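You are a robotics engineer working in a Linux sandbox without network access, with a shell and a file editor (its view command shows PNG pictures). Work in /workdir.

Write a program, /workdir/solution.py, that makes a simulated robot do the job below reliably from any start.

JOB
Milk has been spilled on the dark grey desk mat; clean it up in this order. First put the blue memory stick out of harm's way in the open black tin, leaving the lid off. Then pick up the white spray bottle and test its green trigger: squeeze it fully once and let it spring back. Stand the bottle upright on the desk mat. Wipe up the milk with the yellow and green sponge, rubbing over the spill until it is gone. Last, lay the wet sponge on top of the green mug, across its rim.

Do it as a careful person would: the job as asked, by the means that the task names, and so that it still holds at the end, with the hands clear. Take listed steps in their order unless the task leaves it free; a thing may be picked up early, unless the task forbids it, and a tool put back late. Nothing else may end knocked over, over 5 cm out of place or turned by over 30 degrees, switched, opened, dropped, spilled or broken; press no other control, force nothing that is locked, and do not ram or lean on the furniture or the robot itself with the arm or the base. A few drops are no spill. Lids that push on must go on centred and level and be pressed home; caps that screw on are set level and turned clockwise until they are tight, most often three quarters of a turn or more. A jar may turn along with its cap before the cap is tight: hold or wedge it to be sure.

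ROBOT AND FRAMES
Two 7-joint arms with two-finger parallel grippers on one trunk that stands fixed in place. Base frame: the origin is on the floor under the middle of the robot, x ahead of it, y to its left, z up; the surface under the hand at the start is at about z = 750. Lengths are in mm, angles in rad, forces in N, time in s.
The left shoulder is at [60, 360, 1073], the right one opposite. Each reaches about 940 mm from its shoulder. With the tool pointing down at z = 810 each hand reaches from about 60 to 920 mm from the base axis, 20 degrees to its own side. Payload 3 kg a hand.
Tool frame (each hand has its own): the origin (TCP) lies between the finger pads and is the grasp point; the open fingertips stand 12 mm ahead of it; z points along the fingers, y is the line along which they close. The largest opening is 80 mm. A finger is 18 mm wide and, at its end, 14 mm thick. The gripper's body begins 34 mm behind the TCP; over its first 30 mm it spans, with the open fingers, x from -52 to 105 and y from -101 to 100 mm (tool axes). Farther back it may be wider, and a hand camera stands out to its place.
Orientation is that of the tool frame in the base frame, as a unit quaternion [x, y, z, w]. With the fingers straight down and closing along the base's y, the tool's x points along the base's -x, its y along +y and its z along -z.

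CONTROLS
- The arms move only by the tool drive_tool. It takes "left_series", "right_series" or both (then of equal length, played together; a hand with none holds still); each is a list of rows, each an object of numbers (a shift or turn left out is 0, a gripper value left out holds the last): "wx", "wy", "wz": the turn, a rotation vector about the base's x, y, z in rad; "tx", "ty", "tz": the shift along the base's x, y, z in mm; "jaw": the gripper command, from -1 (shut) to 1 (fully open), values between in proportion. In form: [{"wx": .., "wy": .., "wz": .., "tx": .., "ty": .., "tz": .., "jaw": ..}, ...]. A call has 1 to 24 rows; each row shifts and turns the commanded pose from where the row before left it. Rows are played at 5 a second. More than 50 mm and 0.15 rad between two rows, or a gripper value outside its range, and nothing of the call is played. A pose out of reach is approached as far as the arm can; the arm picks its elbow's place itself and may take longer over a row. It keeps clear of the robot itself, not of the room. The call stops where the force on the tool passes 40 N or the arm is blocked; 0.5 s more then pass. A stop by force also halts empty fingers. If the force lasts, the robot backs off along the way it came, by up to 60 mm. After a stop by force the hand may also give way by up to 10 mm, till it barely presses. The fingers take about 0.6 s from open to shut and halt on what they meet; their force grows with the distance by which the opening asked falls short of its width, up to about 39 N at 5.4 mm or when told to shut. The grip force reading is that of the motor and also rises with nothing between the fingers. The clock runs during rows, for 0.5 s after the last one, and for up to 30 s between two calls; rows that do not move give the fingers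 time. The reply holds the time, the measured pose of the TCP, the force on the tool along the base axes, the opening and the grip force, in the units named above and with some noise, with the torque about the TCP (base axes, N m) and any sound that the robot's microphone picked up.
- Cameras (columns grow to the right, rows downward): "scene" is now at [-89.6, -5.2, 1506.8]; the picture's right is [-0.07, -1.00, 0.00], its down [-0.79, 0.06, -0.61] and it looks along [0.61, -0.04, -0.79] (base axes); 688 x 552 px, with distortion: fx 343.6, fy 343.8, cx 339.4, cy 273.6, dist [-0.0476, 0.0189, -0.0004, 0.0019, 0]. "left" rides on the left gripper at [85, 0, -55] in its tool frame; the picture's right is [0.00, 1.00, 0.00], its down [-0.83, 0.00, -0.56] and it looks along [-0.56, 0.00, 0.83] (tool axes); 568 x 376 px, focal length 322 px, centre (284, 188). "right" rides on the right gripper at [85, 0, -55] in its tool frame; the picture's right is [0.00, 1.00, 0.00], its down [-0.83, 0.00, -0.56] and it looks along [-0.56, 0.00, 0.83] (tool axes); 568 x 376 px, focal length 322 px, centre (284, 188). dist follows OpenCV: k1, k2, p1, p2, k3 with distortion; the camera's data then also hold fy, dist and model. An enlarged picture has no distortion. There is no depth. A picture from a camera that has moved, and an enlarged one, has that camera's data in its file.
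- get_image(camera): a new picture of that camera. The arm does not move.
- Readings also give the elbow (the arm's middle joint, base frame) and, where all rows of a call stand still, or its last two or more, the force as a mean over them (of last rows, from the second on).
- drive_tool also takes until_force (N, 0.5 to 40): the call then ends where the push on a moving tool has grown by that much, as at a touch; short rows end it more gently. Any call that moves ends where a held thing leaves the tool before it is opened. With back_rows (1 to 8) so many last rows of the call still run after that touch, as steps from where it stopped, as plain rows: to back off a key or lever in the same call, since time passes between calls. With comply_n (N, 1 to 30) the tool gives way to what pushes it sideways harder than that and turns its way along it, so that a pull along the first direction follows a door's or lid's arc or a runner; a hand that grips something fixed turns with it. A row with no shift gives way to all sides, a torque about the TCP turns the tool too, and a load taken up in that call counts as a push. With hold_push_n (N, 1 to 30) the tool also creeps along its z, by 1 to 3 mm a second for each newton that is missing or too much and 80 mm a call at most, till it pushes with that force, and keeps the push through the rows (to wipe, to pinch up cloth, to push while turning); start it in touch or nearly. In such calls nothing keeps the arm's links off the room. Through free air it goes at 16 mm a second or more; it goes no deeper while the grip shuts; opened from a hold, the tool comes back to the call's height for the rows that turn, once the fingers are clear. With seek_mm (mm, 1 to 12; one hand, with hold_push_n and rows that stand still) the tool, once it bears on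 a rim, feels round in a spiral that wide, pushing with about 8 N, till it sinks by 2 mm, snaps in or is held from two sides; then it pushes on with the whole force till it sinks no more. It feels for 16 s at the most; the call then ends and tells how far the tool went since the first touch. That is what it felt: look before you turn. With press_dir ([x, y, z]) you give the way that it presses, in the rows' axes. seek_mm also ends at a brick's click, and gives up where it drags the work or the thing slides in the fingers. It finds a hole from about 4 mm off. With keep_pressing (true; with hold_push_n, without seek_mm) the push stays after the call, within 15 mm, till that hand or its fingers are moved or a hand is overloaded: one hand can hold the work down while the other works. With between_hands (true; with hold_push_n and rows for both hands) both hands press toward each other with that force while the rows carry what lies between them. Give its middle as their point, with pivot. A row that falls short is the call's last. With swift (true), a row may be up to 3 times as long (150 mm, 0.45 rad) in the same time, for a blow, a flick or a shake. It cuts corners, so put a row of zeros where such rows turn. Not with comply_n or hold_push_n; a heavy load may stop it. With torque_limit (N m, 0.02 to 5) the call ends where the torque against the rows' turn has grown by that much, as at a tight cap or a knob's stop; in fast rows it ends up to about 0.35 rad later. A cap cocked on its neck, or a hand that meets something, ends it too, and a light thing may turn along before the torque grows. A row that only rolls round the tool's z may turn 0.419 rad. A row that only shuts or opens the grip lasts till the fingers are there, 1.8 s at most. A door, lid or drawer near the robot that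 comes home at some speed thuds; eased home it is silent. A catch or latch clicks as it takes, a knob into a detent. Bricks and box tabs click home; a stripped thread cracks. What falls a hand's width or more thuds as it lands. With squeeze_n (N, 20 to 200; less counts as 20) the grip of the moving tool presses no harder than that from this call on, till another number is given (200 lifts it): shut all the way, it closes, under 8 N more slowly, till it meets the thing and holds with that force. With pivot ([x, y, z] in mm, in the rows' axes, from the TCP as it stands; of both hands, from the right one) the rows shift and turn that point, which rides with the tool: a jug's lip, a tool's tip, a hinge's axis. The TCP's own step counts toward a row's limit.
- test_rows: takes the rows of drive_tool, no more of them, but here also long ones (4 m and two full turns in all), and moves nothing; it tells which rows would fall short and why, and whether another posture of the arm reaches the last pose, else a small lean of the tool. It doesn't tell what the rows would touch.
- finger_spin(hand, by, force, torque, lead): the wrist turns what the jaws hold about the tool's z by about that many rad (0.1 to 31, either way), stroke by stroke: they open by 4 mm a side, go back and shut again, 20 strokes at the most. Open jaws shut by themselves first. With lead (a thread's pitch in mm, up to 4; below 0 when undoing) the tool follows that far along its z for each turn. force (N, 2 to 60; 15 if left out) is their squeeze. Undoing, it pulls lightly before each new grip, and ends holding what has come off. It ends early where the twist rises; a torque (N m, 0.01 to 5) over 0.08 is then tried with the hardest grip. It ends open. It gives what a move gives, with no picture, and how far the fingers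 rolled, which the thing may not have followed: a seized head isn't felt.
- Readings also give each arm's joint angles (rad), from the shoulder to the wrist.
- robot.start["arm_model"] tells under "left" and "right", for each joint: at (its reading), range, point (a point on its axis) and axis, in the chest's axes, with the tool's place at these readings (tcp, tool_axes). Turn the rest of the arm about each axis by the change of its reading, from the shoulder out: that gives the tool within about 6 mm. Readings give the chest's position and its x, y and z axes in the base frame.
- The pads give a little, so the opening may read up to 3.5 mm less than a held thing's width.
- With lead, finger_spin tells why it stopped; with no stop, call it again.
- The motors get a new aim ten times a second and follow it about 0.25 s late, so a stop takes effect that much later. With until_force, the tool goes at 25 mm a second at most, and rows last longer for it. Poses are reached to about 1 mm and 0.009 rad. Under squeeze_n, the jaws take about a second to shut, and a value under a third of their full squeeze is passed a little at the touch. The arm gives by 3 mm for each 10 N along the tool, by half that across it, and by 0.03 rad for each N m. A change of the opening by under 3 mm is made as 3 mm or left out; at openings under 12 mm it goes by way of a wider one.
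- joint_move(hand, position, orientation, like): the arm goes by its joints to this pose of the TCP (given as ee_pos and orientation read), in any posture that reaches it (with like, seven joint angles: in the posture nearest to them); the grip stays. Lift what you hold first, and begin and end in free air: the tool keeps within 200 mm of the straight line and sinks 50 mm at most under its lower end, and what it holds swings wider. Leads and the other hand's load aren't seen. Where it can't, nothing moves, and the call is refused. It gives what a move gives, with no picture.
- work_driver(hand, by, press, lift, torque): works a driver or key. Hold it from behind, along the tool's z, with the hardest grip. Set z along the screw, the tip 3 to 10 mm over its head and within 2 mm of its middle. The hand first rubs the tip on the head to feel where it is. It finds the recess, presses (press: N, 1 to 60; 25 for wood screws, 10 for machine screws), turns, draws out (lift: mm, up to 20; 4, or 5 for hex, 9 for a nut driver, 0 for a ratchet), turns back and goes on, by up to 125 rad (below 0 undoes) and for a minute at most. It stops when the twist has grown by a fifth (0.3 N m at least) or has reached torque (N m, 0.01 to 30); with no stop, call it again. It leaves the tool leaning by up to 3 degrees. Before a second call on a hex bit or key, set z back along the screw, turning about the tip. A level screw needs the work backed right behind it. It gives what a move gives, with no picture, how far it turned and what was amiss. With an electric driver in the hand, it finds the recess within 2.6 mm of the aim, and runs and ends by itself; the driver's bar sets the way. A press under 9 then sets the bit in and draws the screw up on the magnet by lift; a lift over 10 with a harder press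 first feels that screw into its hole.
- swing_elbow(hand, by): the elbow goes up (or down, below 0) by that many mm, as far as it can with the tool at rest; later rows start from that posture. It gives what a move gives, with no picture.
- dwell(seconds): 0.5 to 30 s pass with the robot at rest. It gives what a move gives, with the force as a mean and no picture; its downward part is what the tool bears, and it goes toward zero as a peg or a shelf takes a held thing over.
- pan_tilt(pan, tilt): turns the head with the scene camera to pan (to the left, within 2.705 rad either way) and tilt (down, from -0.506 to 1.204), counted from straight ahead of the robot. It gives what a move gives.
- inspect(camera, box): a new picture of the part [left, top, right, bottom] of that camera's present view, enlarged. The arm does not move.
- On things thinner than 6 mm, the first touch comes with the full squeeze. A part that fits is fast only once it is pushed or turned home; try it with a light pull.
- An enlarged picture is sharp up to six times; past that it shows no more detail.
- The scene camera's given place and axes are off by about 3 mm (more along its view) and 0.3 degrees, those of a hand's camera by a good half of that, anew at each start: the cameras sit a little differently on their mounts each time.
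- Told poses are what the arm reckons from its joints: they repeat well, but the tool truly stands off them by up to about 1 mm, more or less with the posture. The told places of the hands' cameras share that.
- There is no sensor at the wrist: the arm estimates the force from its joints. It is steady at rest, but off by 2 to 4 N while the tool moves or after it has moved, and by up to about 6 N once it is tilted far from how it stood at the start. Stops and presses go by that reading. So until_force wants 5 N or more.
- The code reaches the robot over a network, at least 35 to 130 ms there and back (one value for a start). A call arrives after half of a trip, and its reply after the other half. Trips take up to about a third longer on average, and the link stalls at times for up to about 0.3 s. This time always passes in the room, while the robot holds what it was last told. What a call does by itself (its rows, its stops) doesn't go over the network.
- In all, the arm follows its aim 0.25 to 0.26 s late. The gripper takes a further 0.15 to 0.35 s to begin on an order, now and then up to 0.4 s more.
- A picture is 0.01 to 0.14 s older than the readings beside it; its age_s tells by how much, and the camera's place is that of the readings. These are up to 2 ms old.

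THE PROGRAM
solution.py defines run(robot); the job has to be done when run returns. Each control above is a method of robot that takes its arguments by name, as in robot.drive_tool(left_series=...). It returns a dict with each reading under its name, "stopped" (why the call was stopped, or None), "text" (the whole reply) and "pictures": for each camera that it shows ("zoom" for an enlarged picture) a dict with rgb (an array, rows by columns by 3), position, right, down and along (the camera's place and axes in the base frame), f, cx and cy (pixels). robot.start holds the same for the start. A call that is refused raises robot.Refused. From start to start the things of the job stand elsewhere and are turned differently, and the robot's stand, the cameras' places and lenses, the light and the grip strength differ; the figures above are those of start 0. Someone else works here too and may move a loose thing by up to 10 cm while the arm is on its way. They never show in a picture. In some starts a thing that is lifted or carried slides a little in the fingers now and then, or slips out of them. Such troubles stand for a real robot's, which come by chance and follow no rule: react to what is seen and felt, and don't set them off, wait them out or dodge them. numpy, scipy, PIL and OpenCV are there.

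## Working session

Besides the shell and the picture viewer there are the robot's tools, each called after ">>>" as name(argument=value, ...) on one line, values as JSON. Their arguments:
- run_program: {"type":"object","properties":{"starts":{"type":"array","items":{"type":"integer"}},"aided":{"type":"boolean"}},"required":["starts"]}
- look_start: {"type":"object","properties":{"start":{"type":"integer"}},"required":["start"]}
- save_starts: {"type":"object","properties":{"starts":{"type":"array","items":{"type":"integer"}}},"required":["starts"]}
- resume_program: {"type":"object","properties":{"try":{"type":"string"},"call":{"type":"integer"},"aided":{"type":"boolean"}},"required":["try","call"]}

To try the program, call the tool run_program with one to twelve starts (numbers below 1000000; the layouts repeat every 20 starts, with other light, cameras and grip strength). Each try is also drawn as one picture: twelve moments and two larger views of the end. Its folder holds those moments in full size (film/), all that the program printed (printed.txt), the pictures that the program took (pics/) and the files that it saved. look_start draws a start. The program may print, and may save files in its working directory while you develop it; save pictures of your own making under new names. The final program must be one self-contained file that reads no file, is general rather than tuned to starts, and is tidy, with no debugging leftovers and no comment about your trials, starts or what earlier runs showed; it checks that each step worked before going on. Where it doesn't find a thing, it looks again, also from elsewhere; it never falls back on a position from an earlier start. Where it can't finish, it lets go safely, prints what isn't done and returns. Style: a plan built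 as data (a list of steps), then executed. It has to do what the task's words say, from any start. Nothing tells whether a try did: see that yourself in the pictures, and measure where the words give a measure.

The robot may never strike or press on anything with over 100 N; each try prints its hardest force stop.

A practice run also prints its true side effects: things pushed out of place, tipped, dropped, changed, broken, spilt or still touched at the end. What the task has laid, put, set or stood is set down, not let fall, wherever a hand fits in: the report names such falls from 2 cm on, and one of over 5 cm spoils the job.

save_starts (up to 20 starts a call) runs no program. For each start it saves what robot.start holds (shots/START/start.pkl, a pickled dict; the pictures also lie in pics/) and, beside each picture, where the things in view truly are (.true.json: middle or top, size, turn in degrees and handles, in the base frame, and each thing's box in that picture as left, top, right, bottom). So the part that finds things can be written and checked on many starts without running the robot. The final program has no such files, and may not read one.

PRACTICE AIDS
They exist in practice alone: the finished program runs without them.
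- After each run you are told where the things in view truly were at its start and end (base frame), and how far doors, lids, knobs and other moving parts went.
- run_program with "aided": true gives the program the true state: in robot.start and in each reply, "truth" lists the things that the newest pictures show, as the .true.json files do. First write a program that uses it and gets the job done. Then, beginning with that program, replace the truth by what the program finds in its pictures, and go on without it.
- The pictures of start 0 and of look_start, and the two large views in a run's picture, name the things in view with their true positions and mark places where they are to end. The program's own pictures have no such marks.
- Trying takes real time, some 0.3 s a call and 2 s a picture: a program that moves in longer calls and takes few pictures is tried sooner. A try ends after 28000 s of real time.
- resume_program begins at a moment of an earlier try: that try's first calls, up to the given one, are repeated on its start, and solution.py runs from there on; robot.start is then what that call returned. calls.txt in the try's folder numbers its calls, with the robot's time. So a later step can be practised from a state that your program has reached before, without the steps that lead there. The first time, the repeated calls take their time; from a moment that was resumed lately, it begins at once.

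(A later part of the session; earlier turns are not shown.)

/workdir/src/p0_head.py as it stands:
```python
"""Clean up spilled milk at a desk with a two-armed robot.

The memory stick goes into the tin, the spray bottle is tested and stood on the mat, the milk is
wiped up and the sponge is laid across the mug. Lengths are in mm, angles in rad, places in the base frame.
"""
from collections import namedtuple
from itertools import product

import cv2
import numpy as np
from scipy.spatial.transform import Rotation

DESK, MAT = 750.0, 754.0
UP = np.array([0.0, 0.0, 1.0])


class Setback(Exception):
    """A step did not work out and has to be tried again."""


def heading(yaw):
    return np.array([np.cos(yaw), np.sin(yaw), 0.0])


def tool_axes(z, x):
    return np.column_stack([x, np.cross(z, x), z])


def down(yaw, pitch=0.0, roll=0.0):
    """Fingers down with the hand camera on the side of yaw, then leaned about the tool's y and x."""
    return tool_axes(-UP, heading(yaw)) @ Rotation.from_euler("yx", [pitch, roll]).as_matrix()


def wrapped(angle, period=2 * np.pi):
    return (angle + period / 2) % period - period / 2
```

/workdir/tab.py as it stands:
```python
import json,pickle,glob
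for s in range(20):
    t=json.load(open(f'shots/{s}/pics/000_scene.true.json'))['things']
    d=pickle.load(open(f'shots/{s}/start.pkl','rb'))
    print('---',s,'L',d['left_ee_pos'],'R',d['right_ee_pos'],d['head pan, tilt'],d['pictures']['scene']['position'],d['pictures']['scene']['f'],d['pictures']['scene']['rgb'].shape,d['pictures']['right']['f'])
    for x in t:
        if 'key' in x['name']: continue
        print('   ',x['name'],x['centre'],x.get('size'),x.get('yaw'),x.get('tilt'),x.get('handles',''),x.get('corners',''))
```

```bash
cd /workdir && cat src/aided_job.py sh.py m.py geo.py dev.py t8.py lg.sh
```

```text
Pose = namedtuple("Pose", "pos yaw")
# Furniture and fixed clutter from the mat's front right corner: lowest and highest corner.
ROOM = [((16, -900, 0), (900, -468, 2000)), ((408, -309, 0), (900, 1300, 910)), ((415, -520, 1005), (900, 1300, 1400)),
        ((506, -470, 0), (900, -300, 1100)), ((283, -268, 750), (401, -242, 880)), ((243, -290, 750), (365, -226, 776)),
        ((98, 117, 750), (226, 201, 795)), ((195, 240, 750), (380, 800, 788))]
import pickle
def note(*a): print('   ',*[np.round(x,2) if isinstance(x,(float,np.ndarray,np.floating)) else x for x in a],file=open('log.txt','a'))
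class Job:
    def __init__(self, robot):
        self.robot, self.reading = robot, robot.start
        self.left, self.right = Arm(self, "left"), Arm(self, "right")
        self.known = {}; self.shots=[]; self.n=0
        self.learn(robot.start,'start')
    def learn(self,r,tag):
        seen=set()
        for t in r.get('truth',[]):
            n=t['name']
            if n=='memory stick' and (n in seen or t['centre'][1]<-860 or (t['yaw']==172 and t['centre'][0]%50==1)): continue
            seen.add(n); c=np.array(t['centre'],float); y=np.radians(t.get('yaw') or 0); p=None
            if n=='desk mat': self.corner=np.r_[c[:2]-(190,440),0]
            if n=='memory stick':
                k,p='stick',Pose(np.r_[c[:2],c[2]-4],y-np.pi/2)
            if n=='tin': k,p='tin',Pose(np.r_[c[:2],750],y)
            if n=='spray bottle': k,p='bottle',Pose(np.r_[c[:2],c[2]-135]-2.5*heading(y+np.pi),y+np.pi)
            if n=='mug': k,p='mug',Pose(np.r_[c[:2],750]-19*heading(y),y)
            if n=='sponge':
                cs=np.array(t['corners']); e=[cs[1]-cs[0],cs[2]-cs[1]]; e=max(e,key=np.linalg.norm); k,p='sponge',Pose(np.r_[c[:2],c[2]-16],np.arctan2(e[1],e[0]))
            if p is not None:
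                if k in self.known and np.linalg.norm(p.pos-self.known[k].pos)>3: note('MOVED',tag,k,self.known[k].pos,'->',p.pos,p.yaw,'tilt',t.get('tilt'),'tcp',self.right.pos)
                self.known[k]=p
    def is_blue(self,r,t):
        for p in r['pictures'].values():
            l,tp,rr,b=t['box']; im=p['rgb'][max(tp,0):b+1,max(l,0):rr+1].astype(float)
            return im.size and ((im[...,2]>1.5*im[...,0]+10).mean()>0.1)
    def call(self, name, **k):
        r = getattr(self.robot, name)(**k); self.n+=1
        if "clock" in r: self.reading = r
        if r['stopped']: note('STOP',self.n,name,r['stopped'],self.right.pos,self.right.width,self.right.grip)
        if 'ound' in r['text'] or 'thud' in r['text']: note('SOUND',self.n,[l for l in r['text'].split('\n') if 'ound' in l or 'thud' in l])
        return r
    def look(self,cam,tag,box=None):
        r=self.call('get_image',camera=cam) if box is None else self.call('inspect',camera=cam,box=[int(b) for b in box])
        self.learn(r,tag); p=dict(list(r['pictures'].values())[0]); rgb=p.pop('rgb')
        self.shots.append(dict(tag=tag,cam=cam,n=self.n,pic=p,truth=r.get('truth'),known={k:tuple(v) for k,v in self.known.items()},corner=self.corner,
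            read={k:v for k,v in self.reading.items() if k not in('pictures','truth','text')}))
        pickle.dump(self.shots,open('shots.pkl','wb'))
    def blocks(self, without=()):
        out=[block(self.corner+np.add(a,b)/2,np.subtract(b,a)) for a,b in ROOM]
        K={k:v for k,v in self.known.items() if k not in without and k not in self.held}
        if 'bottle' in K:
            p,y=K['bottle']
            out+=[block(p+65*UP,(106,58,130),y,24),block(p+150*UP,(82,48,40),y,20),block(p+198*UP,(44,38,56),y,18),block(p+248*UP+9*heading(y),(100,25,44),y,6),block(p+215*UP+42*heading(y),(16,14,30),y)]
        if 'mug' in K:
            p,y=K['mug']; out+=[block(p+48*UP,(80,80,96),y,40),block(p+55*UP+58*heading(y),(40,16,70),y)]
        if 'sponge' in K:
            p,y=K['sponge']; out+=[block(p+16*UP,(90,60,32),y)]
        return out
    held=()

def survey(job):
    R,L=job.right,job.left
    L.glide(np.r_[L.pos[:2],max(L.pos[2],1100)]); L.glide(np.array([400,280,1100.]),step=45)
    R.glide(np.r_[R.pos[:2],max(R.pos[2],1140)])
    job.call('pan_tilt',pan=-0.55,tilt=0.75)
    job.look('scene','first')
    R.go(np.array([380,-600,1140.]),down(np.pi))
    job.look('scene','survey'); job.look('scene','surveyzoom',(230,170,520,400)); job.look('right','survey')

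def hover(job,name,plan):
    for i in range(4):
        was=job.known[name]
        poses,tolls,opening,rise,blocks=plan(was)
        k,q=job.right.choose(poses,blocks,opening,rise,tolls)
        job.right.travel(q)
        job.look('right','hover_'+name); job.look('scene','hover_'+name)
        if np.linalg.norm(job.known[name].pos-was.pos)<5: return poses[k]
    raise Setback('keeps moving')

def stick(job):
    R=job.right; R.jaws(24.5)
    def plan(p):
        C=list(product((np.pi,0),np.radians([0,-10,10,-20,20])))
        return [(np.r_[p.pos[:2],DESK+14+9*abs(np.sin(b))]+15*heading(p.yaw)+1.5*heading(p.yaw+np.pi/2),down(p.yaw+a,b)) for a,b in C],[60*abs(b) for a,b in C],25,100,job.blocks()
    pos,rot=hover(job,'stick',plan)
    R.glide(pos+24*UP,rot); job.look('right','low_stick'); R.line(pos,rot,step=6,until_force=6); note('at',R.pos,pos)
    R.jaws(0); note('grip',R.width,R.grip); job.look('right','grip_stick')
    if R.width<12: raise Setback('missed')
    p=job.known['stick']
    corners=np.array([R.rot.T@(p.pos+a*heading(p.yaw)+b*heading(p.yaw+np.pi/2)-R.pos) for a in (-28,28) for b in (-9,9)])
    mid=corners.mean(0); tips=np.array([(a,b,12) for a in (-9,9) for b in (-24,24)])
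    R.load=[(mid[0]+x,0,10,10) for x in (-20,0,20)]
    R.glide(pos+100*UP); job.look('right','held_stick'); note('grip',R.width,R.grip)
    def plan(p):
        poses,tolls=[],[]
        for f,a,b,c,s in product((0,np.pi),np.radians([0,-35,35]),np.radians([0,-10,10,-20,20,-30,30]),np.radians([0,-10,10]),(0,-11,11)):
            rot=down(p.yaw+f+a,b,c); n=heading(p.yaw+np.pi/2)
            fits=abs(n@rot)@(18,51.6,13)<53.5
            z=max((754 if fits else 768)-(tips@rot[2]).min(),754-(corners@rot[2]).min())
            along=heading(p.yaw); t=p.pos+(s-(rot@mid)@along)*along-n*(n@rot@(mid[0]*(0 if fits else 0.5),0,6)); t[2]=z
            poses.append((t,rot)); tolls.append(16*abs(a)+40*abs(b)+50*abs(c)+abs(s)/5+(0 if fits else 6))
        return poses,tolls,24,100,job.blocks()
    pos,rot=hover(job,'tin',plan); note('grip',R.width,R.grip)
    R.glide(pos+30*UP,rot); job.look('right','low_tin'); R.line(pos-UP,rot,step=5,until_force=6); note('at',R.pos,pos)
    R.jaws(22); R.load=[]; note('open',R.width); R.glide(pos+100*UP); job.look('right','in_tin')

def bottle(job):
    R,L=job.right,job.left
    R.jaws(70)
    def plan(p): return [(p.pos+250*UP,down(p.yaw+f)) for f in (np.pi,0)],0,70,90,job.blocks(['bottle'])
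    pos,rot=hover(job,'bottle',plan)
    R.glide(pos,rot,15); job.look('right','low_bottle'); R.jaws(0); note('grip',R.width,R.grip)
    p=job.known['bottle']; job.held=['bottle']
    R.glide(pos+22*UP,step=8); note('lift',R.reading('force')); job.look('right','held_bottle')
    spot=job.corner+(106,346,MAT+22)
    blocks=job.blocks()
    local=np.array([(x,z,29) for x in (-25,0,25) for z in (20,60,100)])
    def clear(s):
        c=s[...,None,:3]+np.stack([local[:,0]*np.cos(s[...,None,3]),local[:,0]*np.sin(s[...,None,3]),local[:,1]+0*s[...,None,3]],-1)
        return gap(c,local[:,2],blocks)
    q7=R.q[6]+0.9
    turns=[wrapped(np.pi-p.yaw)+k*2*np.pi for k in (-1,0,1)]
    turn=min((t for t in turns if LOW[6]+0.3<q7-t<HIGH[6]-0.3),key=abs)
    s0=np.r_[p.pos+22*UP,p.yaw]
    way=route(s0,np.r_[spot,p.yaw+turn],clear,np.array([60,60,8,0.6]),lambda s:np.maximum(0,s0[2]-s[...,2])+np.maximum(0,job.corner[0]+40-s[...,0])/5,25)
    note('way',np.array(way))
    for a,b in zip([s0]+way,way):
        d=b-a; n=int(np.ceil(max(np.linalg.norm(d[:3])/20,abs(d[3])/0.1,1)))
        s=R.drive([dict(tx=d[0]/n,ty=d[1]/n,tz=d[2]/n,wz=d[3]/n)]*n)
        note('carry',R.pos,R.q,R.width,R.reading('force'))
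        if s: job.look('scene','lost'); job.look('right','lost'); raise Setback(s)
    job.look('right','carried_bottle'); job.look('scene','carried_bottle')
    foot=R.pos-250*UP; nose=heading(np.pi); side=np.array([0,1.,0])
    rot=tool_axes(-side,-UP); at=foot+207*UP+16*nose
    q,ok=reach('left',[0.45,0.22,0,2.37,1.96,1.34,-2.64],at+110*side,rot,10); note(q,ok)
    L.travel(q); job.look('left','trigger_far')
    L.glide(at+60*side,rot); job.look('left','trigger_near')
    L.glide(at,rot,15); job.look('left','trigger_at')
    L.jaws(66)
    L.drive([dict(jaw=w/40-1,tx=1.6) for w in (62.5,59,55.5,52)]+[dict(jaw=48/40-1),{},{}]); note('squeeze',L.width,L.grip,L.reading('force'),R.reading('force'))
    job.look('left','trigger_in'); note([ (t['name'],t.get('now'),t.get('tilt')) for t in job.shots[-1]['truth'] if 'spray' in t['name']])
    L.drive([dict(jaw=w/40-1,tx=-1.6) for w in (55.5,59,62.5,66)]+[dict(jaw=1),{},{}])
    L.glide(at+110*side); job.look('left','trigger_out'); note([ (t['name'],t.get('now'),t.get('tilt')) for t in job.shots[-1]['truth'] if 'spray' in t['name']])
    L.glide(at+300*side+80*UP,step=40)
    R.line(R.pos-30*UP,step=5,until_force=6); note('down',R.pos,R.reading('force'))
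    R.jaws(60); job.held=(); R.glide(R.pos+90*UP); job.look('right','stood'); job.look('scene','stood')

def sponge(job):
    R=job.right
    R.jaws(80)
    milk=job.corner+(88,54,MAT)
    R.go(job.corner+(130,0,1000),down(np.pi)); job.look('right','survey2'); job.look('scene','survey2')
    def plan(p): return [(p.pos+24*UP,down(p.yaw+f)) for f in (np.pi,0)],0,80,110,job.blocks(['sponge'])
    pos,rot=hover(job,'sponge',plan)
    R.glide(pos,rot,15); job.look('right','low_sponge'); R.jaws(32); job.call('dwell',seconds=0.5); note('grip',R.width,R.grip); job.held=['sponge']
    R.load=[(x,0,8,22) for x in (-28,0,28)]
    R.glide(pos+50*UP,step=15); job.look('right','held_sponge')
    yaw=np.pi/2
    R.travel(R.choose([(milk+20*UP,down(yaw))],job.blocks(),33,70)[1])
    for k in range(3):
        R.glide(milk+(0,-12,200),down(yaw)); job.look('right','milk'); job.look('scene','milk')
        R.glide(milk+45*UP); R.glide(milk+20.5*UP,step=10)
        for j in range(2):
            R.drive(([{'tx':15}]*2+[{'tx':-15}]*4+[{'tx':15}]*2)*2+[{}]*3); note('rub',R.pos,R.reading('force'),R.width,R.grip)
        R.glide(milk+60*UP)
    R.glide(milk+(0,-12,200),down(yaw)); job.look('right','milk'); job.look('scene','milk')
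    m=job.known['mug']
    R.go(m.pos+(-70,0,260),down(np.pi)); job.look('right','before_mug')
    def plan(p): return [(p.pos+(95+24)*UP,down(np.pi))],0,60,60,job.blocks(['mug'])
    pos,rot=hover(job,'mug',plan)
    R.glide(pos-2*UP,rot,8); note('on mug',R.pos,R.reading('force'))
    R.jaws(80); R.load=[]; job.held=(); R.glide(R.pos+100*UP); job.look('right','on_mug'); job.look('scene','on_mug')

def run(robot):
    np.set_printoptions(precision=2,suppress=True,linewidth=160)
    job=Job(robot)
    for step in (survey,stick,bottle,sponge):
        note(step.__name__,job.n)
        try: step(job)
        except Setback as e:
            print('SETBACK',e); job.look('scene','fail'); job.look('right','fail'); break
    print('done',job.reading['clock'])
import pickle,glob,numpy as np,cv2
def shots(d):
    S=pickle.load(open(d+'/shots.pkl','rb')); F=sorted(f for f in glob.glob(d+'/pics/*.png') if not f.split('/')[-1].startswith('000'))
    assert len(F)>=len(S),(d,len(F),len(S))
    for s,f in zip(S,F): s['file']=f
    return S
def pic(s):
    p=dict(s['pic']); p['rgb']=cv2.imread(s['file'])[...,::-1].copy(); return p
if __name__=='__main__':
    import sys
    # sh.py dirs-glob tag[:cam] ...
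    for d in sorted(glob.glob('runs/'+sys.argv[1])):
        for s in shots(d):
            if s['tag'] in sys.argv[2:] or s['tag']+':'+s['cam'] in sys.argv[2:]: print(s['file'])
import sys,cv2,numpy as np
# usage: m.py out cols scale files...
out,cols,sc=sys.argv[1],int(sys.argv[2]),float(sys.argv[3])
ims=[cv2.imread(f) for f in sys.argv[4:]]
ims=[cv2.resize(i,None,fx=sc,fy=sc,interpolation=cv2.INTER_AREA if sc<1 else cv2.INTER_CUBIC) for i in ims]
for i,f in zip(ims,sys.argv[4:]):
    t='/'.join(f.split('/')[-3:]).replace('/pics','').replace('.png','')
    cv2.putText(i,t,(3,12),0,0.4,(0,255,255),1)
H=max(i.shape[0] for i in ims);W=max(i.shape[1] for i in ims)
rows=(len(ims)+cols-1)//cols
M=np.zeros((rows*H,cols*W,3),np.uint8)
for k,i in enumerate(ims):
    M[k//cols*H:k//cols*H+i.shape[0],k%cols*W:k%cols*W+i.shape[1]]=i
cv2.imwrite(out,M)
import json,numpy as np,cv2
from dev import *
def load(f):
    p=json.load(open(f.replace('.png','')+'.json'))
    for k in ('position','right','down','along'): p[k]=np.array(p[k])
    p['rgb']=cv2.imread(f.replace('.png','')+'.png')[...,::-1].copy()
    return p
def ray(p,u,v):
    return unit(p['along']+p['right']*(u-p['cx'])/p['f']+p['down']*(v-p['cy'])/p['f'])
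def onz(p,u,v,z):
    d=ray(p,u,v); return p['position']+d*(z-p['position'][2])/d[2]
def tri(*obs):
    A=np.zeros((3,3));b=np.zeros(3)
    for p,u,v in obs:
        d=ray(p,u,v);M=np.eye(3)-np.outer(d,d);A+=M;b+=M@p['position']
    X=np.linalg.solve(A,b)
    return X,[np.round(proj(p,X)-(u,v),1) for p,u,v in obs]
def rect(p,o,ex,ey,w,h,s):
    """orthographic picture of the plane o+a*ex+b*ey, a in w, b in h; s px per mm; b upward"""
    a,b=np.meshgrid(np.arange(w[0],w[1],1/s),np.arange(h[1],h[0],-1/s))
    X=np.array(o)+a[...,None]*np.array(ex)+b[...,None]*np.array(ey)
    uv=proj(p,X).astype(np.float32)
    return cv2.remap(p['rgb'],uv[...,0],uv[...,1],cv2.INTER_CUBIC)
def grid(im,w,h,s,step):
    im=im.copy()
    for a in range(int(np.ceil(w[0]/step))*step,w[1],step):
        x=int((a-w[0])*s); o=im.copy(); cv2.line(o,(x,0),(x,im.shape[0]),(255,255,0),1); im=cv2.addWeighted(o,.35,im,.65,0); cv2.putText(im,str(a),(x+1,10),0,.35,(255,0,0),1)
    for b in range(int(np.ceil(h[0]/step))*step,h[1],step):
        y=int((h[1]-b)*s); o=im.copy(); cv2.line(o,(0,y),(im.shape[1],y),(255,255,0),1); im=cv2.addWeighted(o,.35,im,.65,0); cv2.putText(im,str(b),(1,y-1),0,.35,(255,0,0),1)
    return im
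def save(f,im): cv2.imwrite(f,im[...,::-1])
import numpy as np, pickle
from scipy.spatial.transform import Rotation as Rot
np.set_printoptions(precision=3,suppress=True,linewidth=160)
def unit(v):
    v=np.array(v,float); return v/np.linalg.norm(v)
def axes(z,x):
    z=unit(z); x=unit(np.array(x,float)-np.dot(x,z)*z); return np.column_stack([x,np.cross(z,x),z])
def down(yaw):
    return axes([0,0,-1],[np.cos(yaw),np.sin(yaw),0])
def proj(p,X):
    d=np.array(X,float)-p['position']
    z=d@p['along']
    return np.stack([p['cx']+p['f']*(d@p['right'])/z, p['cy']+p['f']*(d@p['down'])/z],-1)
class B:
    def __init__(s,robot):
        s.r=robot; s.last=robot.start; s.n=0
    def call(s,name,**k):
        r=getattr(s.r,name)(**k)
        if 'clock' in r: s.last=r
        return r
    def pose(s,h):
        return np.array(s.last[h+'_ee_pos']),Rot.from_quat(s.last[h+'_orientation']).as_matrix()
    def show(s,h,tag=''):
        l=s.last
        print(tag,h,'t',l['clock'],l[h+'_ee_pos'],l[h+'_orientation'],'F',l[h+'_force'],'T',l[h+'_ft_torque'],'w',l[h+'_gripper_width'],l[h+'_grasp_force'],'q',l[h+'_joint angles'],'el',l[h+'_elbow'],l['stopped'])
    def move(s,h,p=None,R=None,step=40,rstep=0.12,jaw=None,**k):
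        p0,R0=s.pose(h)
        d=np.zeros(3) if p is None else np.array(p,float)-p0
        w=np.zeros(3) if R is None else Rot.from_matrix(R@R0.T).as_rotvec()
        n=int(max(1,np.ceil(np.linalg.norm(d)/step),np.ceil(np.linalg.norm(w)/rstep)))
        row=dict(zip(('tx','ty','tz','wx','wy','wz'),map(float,np.r_[d,w]/n)))
        if jaw is not None: row['jaw']=jaw
        while n>0:
            r=s.call('drive_tool',**{h+'_series':[row]*min(n,24)},**k); n-=24
            if r['stopped']: break
        s.show(h,'move')
        return r
    def jaw(s,h,w,n=1,**k):
        r=s.call('drive_tool',**{h+'_series':[{'jaw':w/40-1}]*n},**k); s.show(h,'jaw'); return r
    def truth(s):
        T={}
        for t in s.last['truth']: T.setdefault(t['name'],t)
        return T
    def pic(s,c):
        return s.call('get_image',camera=c)['pictures'][c]
    def zoom(s,c,box):
        return s.call('inspect',camera=c,box=[int(b) for b in box])['pictures']['zoom']
    def jm(s,h,q):
        from arm import link_frames
        T=link_frames(h,q)[6]
        r=s.call('joint_move',hand=h,position=T[:3,3].tolist(),orientation=Rot.from_matrix(T[:3,:3]).as_quat().tolist(),like=[float(x) for x in q]); s.show(h,'jm'); return r
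    def tr(s,*names):
        T=s.truth()
        for n in names:
            t=T.get(n,{}); print('   truth',n,{k:v for k,v in t.items() if k in ('centre','yaw','tilt','now','corners','top_z','foot_top_z')})
import sys; sys.path.insert(0,'/workdir')
exec(open('src/p0_head.py').read()+open('src/p1_arm.py').read()+open('src/p2a_models.py').read())
from sh import *
from dev import proj
def outline(im,p,shape,pos,yaw,k=2):
    R=Rotation.from_euler('z',yaw).as_matrix()
    for c,v in shape:
        X=pos+v@R.T
        if ((X-p['position'])@p['along']).min()<10: continue
        h=cv2.convexHull(((proj(p,X)+0.0)*k*16).astype(np.int32))
        cv2.polylines(im,[h],True,(255,0,255),1,cv2.LINE_AA,4)
ims=[]
for run,tag,cam in [('014_start10','survey','right'),('014_start7','surveyzoom','scene'),('014_start7','low_bottle','right'),('014_start4','low_bottle','right'),('014_start10','trigger_near','left'),('014_start7','hover_tin','right')]:
    s=[s for s in shots('runs/'+run) if s['tag']==tag and s['cam']==cam][0]; p=pic(s); K=s['known']
    im=cv2.resize(p['rgb'],None,fx=2,fy=2,interpolation=cv2.INTER_CUBIC)
    outline(im,p,BOTTLE+TRIGGER,*K['bottle']); outline(im,p,MUG+HANDLE,*K['mug']); outline(im,p,TIN,*K['tin']); outline(im,p,FLAT_SPONGE,*K['sponge'])
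    outline(im,p,FLAT_STICK,K['stick'][0]-6*heading(K['stick'][1]),K['stick'][1])
    ims.append(im[:752,250:1000] if cam!='scene' else im[100:852,100:850])
cv2.imwrite('viz/a.png',cv2.resize(np.vstack([np.hstack(ims[:3]),np.hstack(ims[3:])])[...,::-1],None,fx=.75,fy=.75,interpolation=cv2.INTER_AREA))
#!/bin/bash
# usage: lg.sh runprefix pattern
for d in /workdir/runs/$1_start*; do echo "== $(basename $d)"; grep -E "$2" $d/log.txt | cut -c1-${3:-200}; done
```

```bash
cd /workdir && python m.py viz/a.png 2 1 $(python sh.py '014_start10' survey surveyzoom first) && python m.py viz/b.png 3 0.9 $(python sh.py '014_start*' survey:right) && python tab.py | head -60; cat t9.py | head -60
```

```text
--- 0 L [603.6, -39.9, 1098.8] R [192.3, -758.3, 1047.5] [-0.07, 0.916] [ -89.6   -5.2 1506.8] 343.6 (552, 688, 3) 321.5
    memory stick [648.0, -717.0, 754.0] [18.0, 8.0, 56.0] 165.0 90  
    tin [450.0, -616.0, 758.0] [94.0, 59.0, 17.0] -18.0 0  
    spray bottle [493.0, -474.0, 885.0] [111.0, 58.0, 270.0] 167.0 0  
    spray bottle trigger [529.0, -482.0, 975.0] None None None [[536.0, -483.0, 970.0]] 
    desk mat [554.0, 64.0, 752.0] [880.0, 380.0, 4.0] -90.0 0  
    sponge [600.0, -330.0, 770.0] None None None  [[630.0, -375.0, 757.0], [630.0, -285.0, 757.0], [570.0, -285.0, 757.0], [570.0, -375.0, 771.0]]
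    mug [648.0, -465.0, 797.0] [116.0, 78.0, 95.0] 97.0 0 [[641.0, -412.0, 805.0]] 
    tablet [835.0, 95.0, 1000.0] [257.0, 91.0, 183.0] -90.0 0  
    curved monitor [881.0, 104.0, 1142.0] [1053.0, 204.0, 469.0] -90.0 0  
    battery pack [240.0, -920.0, 785.0] [38.0, 21.0, 70.0] 173.0 0  
--- 1 L [407.9, -42.9, 1093.5] R [192.7, -758.3, 1065.2] [-0.159, 1.021] [ -96.5  -10.9 1499.3] 273.1 (552, 688, 3) 321.5
    memory stick [698.0, -717.0, 754.0] [18.0, 8.0, 56.0] 165.0 90  
    tin [551.0, -604.0, 758.0] [94.0, 59.0, 17.0] -30.0 0  
    spray bottle [470.0, -476.0, 885.0] [111.0, 58.0, 270.0] 106.0 0  
    spray bottle trigger [480.0, -512.0, 975.0] None None None [[482.0, -518.0, 970.0]] 
    desk mat [604.0, 64.0, 752.0] [880.0, 380.0, 4.0] -90.0 0  
    sponge [650.0, -330.0, 770.0] None None None  [[680.0, -375.0, 757.0], [680.0, -285.0, 757.0], [620.0, -285.0, 757.0], [620.0, -375.0, 771.0]]
    mug [599.0, -459.0, 797.0] [116.0, 78.0, 95.0] -177.0 0 [[546.0, -461.0, 805.0]] 
    battery pack [135.0, -935.0, 785.0] [38.0, 21.0, 70.0] 166.0 0  
    battery pack [290.0, -920.0, 785.0] [38.0, 21.0, 70.0] 173.0 0  
    battery pack [235.0, -975.0, 785.0] [38.0, 21.0, 70.0] -156.0 0  
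    memory stick [60.0, -944.0, 754.0] [18.0, 8.0, 56.0] -20.0 90  
    solid state drive [-70.0, -894.0, 808.0] [70.0, 7.0, 100.0] 180.0 0  
--- 2 L [483.7, -39.5, 1035.0] R [422.6, -543.3, 1043.2] [-0.063, 1.019] [ -95.6   -4.3 1499.5] 374.4 (552, 688, 3) 321.5
    memory stick [648.0, -667.0, 754.0] [18.0, 8.0, 56.0] 165.0 90  
    tin [489.0, -516.0, 758.0] [94.0, 59.0, 17.0] 32.0 0  
    spray bottle [384.0, -406.0, 885.0] [111.0, 58.0, 270.0] 97.0 0  
    spray bottle trigger [389.0, -443.0, 975.0] None None None [[389.0, -450.0, 970.0]] 
    desk mat [554.0, 114.0, 752.0] [880.0, 380.0, 4.0] -90.0 0  
    sponge [600.0, -280.0, 770.0] None None None  [[630.0, -325.0, 757.0], [630.0, -235.0, 757.0], [570.0, -235.0, 757.0], [570.0, -325.0, 771.0]]
    mug [645.0, -415.0, 797.0] [116.0, 78.0, 95.0] -82.0 0 [[652.0, -468.0, 805.0]] 
    left mouse button [561.0, -157.0, 781.0] None None None [[568.0, -153.0, 782.0]] 
--- 3 L [407.3, -54.7, 1093.6] R [370.5, -541.1, 1099.9] [-0.098, 0.922] [ -90.1   -7.2 1506.4] 367.2 (552, 688, 3) 321.5
    memory stick [748.0, -667.0, 754.0] [18.0, 8.0, 56.0] 165.0 90  
    tin [591.0, -737.0, 758.0] [94.0, 59.0, 17.0] 120.0 0  
    spray bottle [543.0, -479.0, 885.0] [111.0, 58.0, 270.0] -30.0 0  
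    spray bottle trigger [511.0, -460.0, 975.0] None None None [[505.0, -457.0, 970.0]] 
    desk mat [654.0, 114.0, 752.0] [880.0, 380.0, 4.0] -90.0 0  
    sponge [700.0, -280.0, 770.0] None None None  [[730.0, -325.0, 757.0], [730.0, -235.0, 757.0], [670.0, -235.0, 757.0], [670.0, -325.0, 771.0]]
    mug [729.0, -391.0, 797.0] [116.0, 78.0, 95.0] -172.0 0 [[676.0, -398.0, 805.0]] 
    computer mouse [626.0, -167.0, 774.0] [81.0, 124.0, 40.0] -88.0 0  
    left mouse button [661.0, -157.0, 781.0] None None None [[668.0, -153.0, 782.0]] 
    mouse wheel [662.0, -171.0, 782.0] None None None  
    tin lid [510.0, -730.0, 751.0] [96.0, 61.0, 3.0] -90.0 0  
    right mouse button [662.0, -185.0, 779.0] None None None [[669.0, -188.0, 780.0]] 
--- 4 L [405.9, -60.1, 1085.4] R [382.7, -535.5, 1050.2] [-0.098, 0.967] [ -92.7   -6.9 1503.1] 316.7 (552, 688, 3) 321.5
    memory stick [698.0, -667.0, 754.0] [18.0, 8.0, 56.0] 165.0 90  
    tin [493.0, -601.0, 758.0] [94.0, 59.0, 17.0] -2.0 0  
    spray bottle [471.0, -468.0, 885.0] [111.0, 58.0, 270.0] -96.0 0  
    spray bottle trigger [475.0, -431.0, 975.0] None None None [[476.0, -424.0, 970.0]] 
    desk mat [604.0, 114.0, 752.0] [880.0, 380.0, 4.0] -90.0 0  
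    sponge [650.0, -280.0, 770.0] None None None  [[680.0, -325.0, 757.0], [680.0, -235.0, 757.0], [620.0, -235.0, 757.0], [620.0, -325.0, 771.0]]
    mug [682.0, -466.0, 797.0] [116.0, 78.0, 95.0] -170.0 0 [[630.0, -475.0, 805.0]] 
    tin lid [460.0, -730.0, 751.0] [96.0, 61.0, 3.0] -90.0 0  
    computer mouse [576.0, -167.0, 774.0] [81.0, 124.0, 40.0] -88.0 0  
    left mouse button [611.0, -157.0, 781.0] None None None [[618.0, -153.0, 782.0]] 
    mouse wheel [612.0, -171.0, 782.0] None None None  
    right mouse button [612.0, -185.0, 779.0] None None None [[619.0, -188.0, 780.0]] 
--- 5 L [408.1, -43.9, 1060.8] R [192.0, -759.1, 1049.4] [0.014, 0.92] [-8.9600e+01  1.1000e+00  1.5065e+03] 289.6 (552, 688, 3) 321.5
import sys; sys.path.insert(0,'/workdir')
exec(open('src/p0_head.py').read()+open('src/p1_arm.py').read()+open('src/p2a_models.py').read())
from sh import *
from dev import proj
import collections
C=collections.defaultdict(list)
names={}
def paint(p,items):
    lab=np.zeros(p['rgb'].shape[:2],np.uint8); L=[]
    for nm,shape,pos,yaw,first in items:
        R=Rotation.from_euler('z',yaw).as_matrix()
        for c,v in shape:
            X=pos+v@R.T; d=(X-p['position'])@p['along']
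            if d.min()<10: continue
            L.append((np.linalg.norm(X.mean(0)-p['position'])+first,nm+'.'+c,X))
    for d,n,X in sorted(L,key=lambda x:-x[0]):
        cv2.fillConvexPoly(lab,cv2.convexHull(proj(p,X).astype(np.int32)),names.setdefault(n,len(names)+1))
    return lab
for d in sorted(glob.glob('runs/014_*')+glob.glob('runs/013_start[1256]')+glob.glob('runs/011_start0')):
    for s in shots(d):
        if s['tag'] not in('survey','surveyzoom','hover_stick','hover_tin','hover_bottle','stood','survey2','hover_sponge','trigger_far','trigger_near','before_mug') or (s['cam']=='scene' and s['tag']!='surveyzoom'): continue
        p=pic(s); K=s['known']; o=s['corner']
        it=[('b',BOTTLE+TRIGGER,*K['bottle'],0),('m',MUG+HANDLE,*K['mug'],0),('t',TIN,*K['tin'],100),('s',FLAT_SPONGE,*K['sponge'],0),('k',FLAT_STICK,K['stick'][0]-6*heading(K['stick'][1]),K['stick'][1],0),
            ('desk',[('wood',brick((0,190),(-360,-10),(750,750)))],o,0,1e4),('desk',[('wood',brick((150,370),(-200,-10),(750,750)))],o,0,1e4),('desk',[('mat',brick((130,190),(10,110),(754,754))),('mat',brick((60,190),(220,380),(754,754)))],o,0,1e4)]
        lab=paint(p,it)
        if s['cam']!='scene': lab[265:]=0
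        x=np.log(cv2.GaussianBlur(p['rgb'].astype(np.float32),(0,0),0.8)+8)
        F=np.stack([x[...,0]-x[...,1],x[...,2]-x[...,1],x.mean(-1)],-1)
        for n,i in names.items():
            m=cv2.erode((lab==i).astype(np.uint8),np.ones((7,7)))>0
            if m.sum()>30:
                f=F[m]; C[n,s['cam']].append(f[np.random.default_rng(0).integers(len(f),size=300)])
cols={'b.white':(255,255,255),'b.green':(0,255,0),'m.green':(0,160,0),'m.white':(200,200,200),'t.black':(255,0,255),'s.sponge':(0,255,255),'k.blue':(255,80,0),'desk.wood':(0,140,255),'desk.mat':(0,0,255)}
out=[]
for cam in ('right','scene','left'):
    a=np.zeros((560,560,3),np.uint8)+40; b=a.copy()
    for g in np.arange(-1.5,1.51,0.25):
        for im in (a,b):
            cv2.line(im,(int(280+g*200),0),(int(280+g*200),560),(90,90,90) if g else (160,160,160))
        cv2.line(a,(0,int(280-g*200)),(560,int(280-g*200)),(90,90,90) if g else (160,160,160))
    for g in (2,2.5,3,3.5,4,4.5,5,5.5): cv2.line(b,(0,int(560-(g-2)*150)),(560,int(560-(g-2)*150)),(90,90,90)); cv2.putText(b,str(g),(0,int(560-(g-2)*150)),0,.4,(255,255,255))
    pts=[(f,cols[n]) for (n,c),v in C.items() if c==cam and n in cols for f in np.vstack(v)[::(3 if cam=='right' else 1)]]
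    np.random.default_rng(0).shuffle(idx:=np.arange(len(pts)))
    for i in idx:
        f,c=pts[i]
        cv2.circle(a,(int(280+f[0]*200),int(280-f[1]*200)),0,c); cv2.circle(b,(int(280+(f[0]-f[1])*200),int(560-(f[2]-2)*150)),0,c)
    out.append(np.vstack([a,b]))
cv2.imwrite('viz/a.png',np.hstack(out))
for (n,c),v in sorted(C.items()):
    if n=='b.label': continue
    f=np.vstack(v); print(n,c,len(v),*[np.round(np.percentile(f[:,i],[5,50,95]),2) for i in range(3)])Traceback (most recent call last):
  File "/workdir/tab.py", line 8, in <module>
    print('   ',x['name'],x['centre'],x.get('size'),x.get('yaw'),x.get('tilt'),x.get('handles',''),x.get('corners',''))
    ~~~~~^^^^^^^^^^^^^^^^^^^^^^^^^^^^^^^^^^^^^^^^^^^^^^^^^^^^^^^^^^^^^^^^^^^^^^^^^^^^^^^^^^^^^^^^^^^^^^^^^^^^^^^^^^^^^^
BrokenPipeError: [Errno 32] Broken pipe
```

View /workdir/viz/a.png

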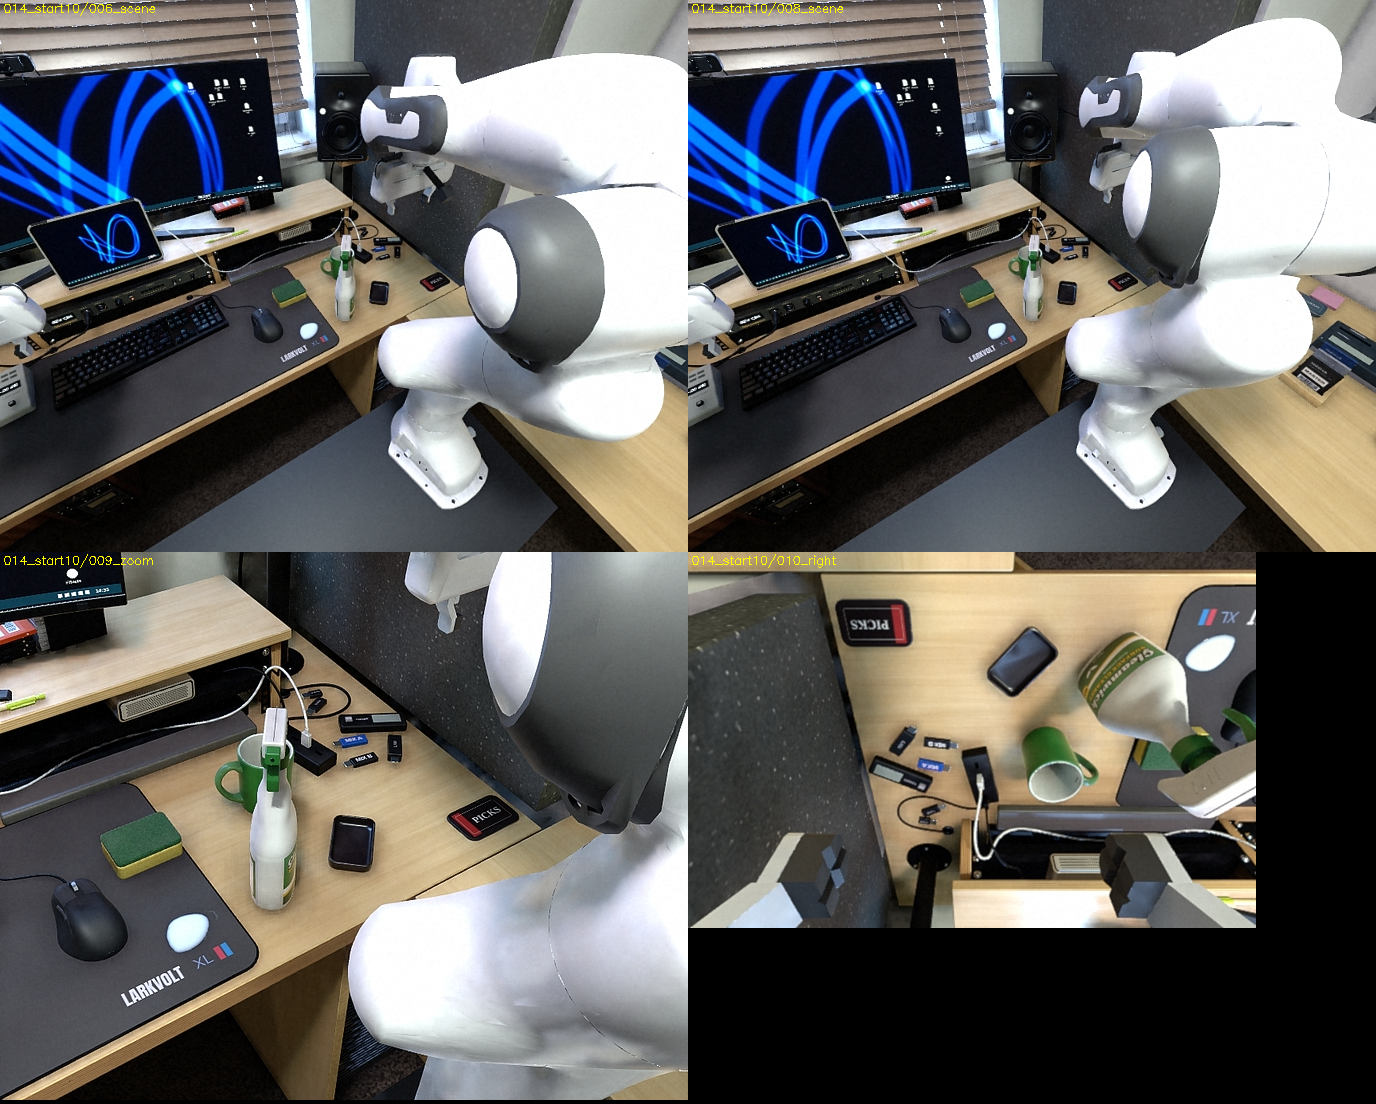

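View /workdir/viz/b.png

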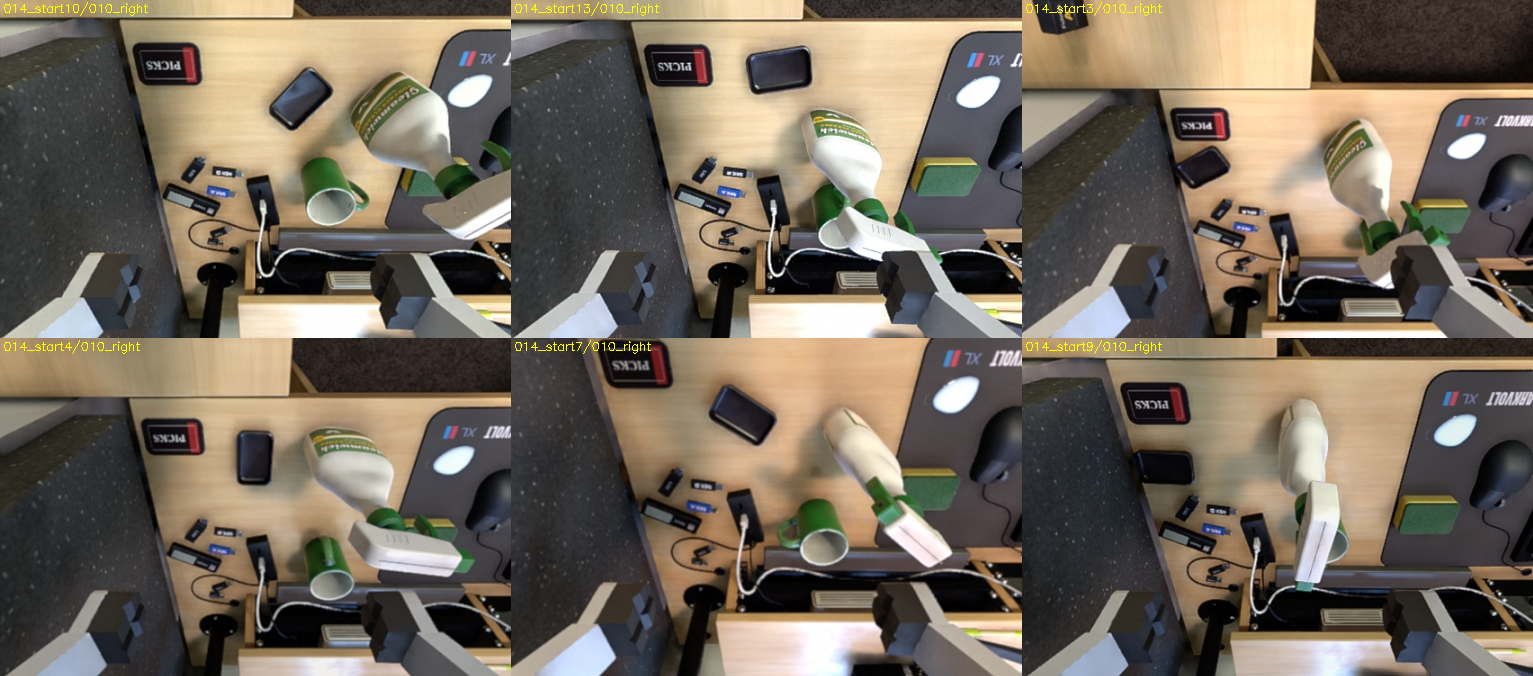

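```bash
cd /workdir && python m.py viz/a.png 4 0.7 $(python sh.py '014_start[479]' hover_bottle:right low_bottle held_bottle carried_bottle:right) $(python sh.py '014_start[479]' trigger_far trigger_near trigger_at trigger_in) && python m.py viz/b.png 4 0.7 $(python sh.py '014_start[37]' hover_stick:right low_stick held_stick hover_tin:right low_tin in_tin hover_sponge:right low_sponge held_sponge before_mug hover_mug:right on_mug:right)
```

```text
(no output)
```

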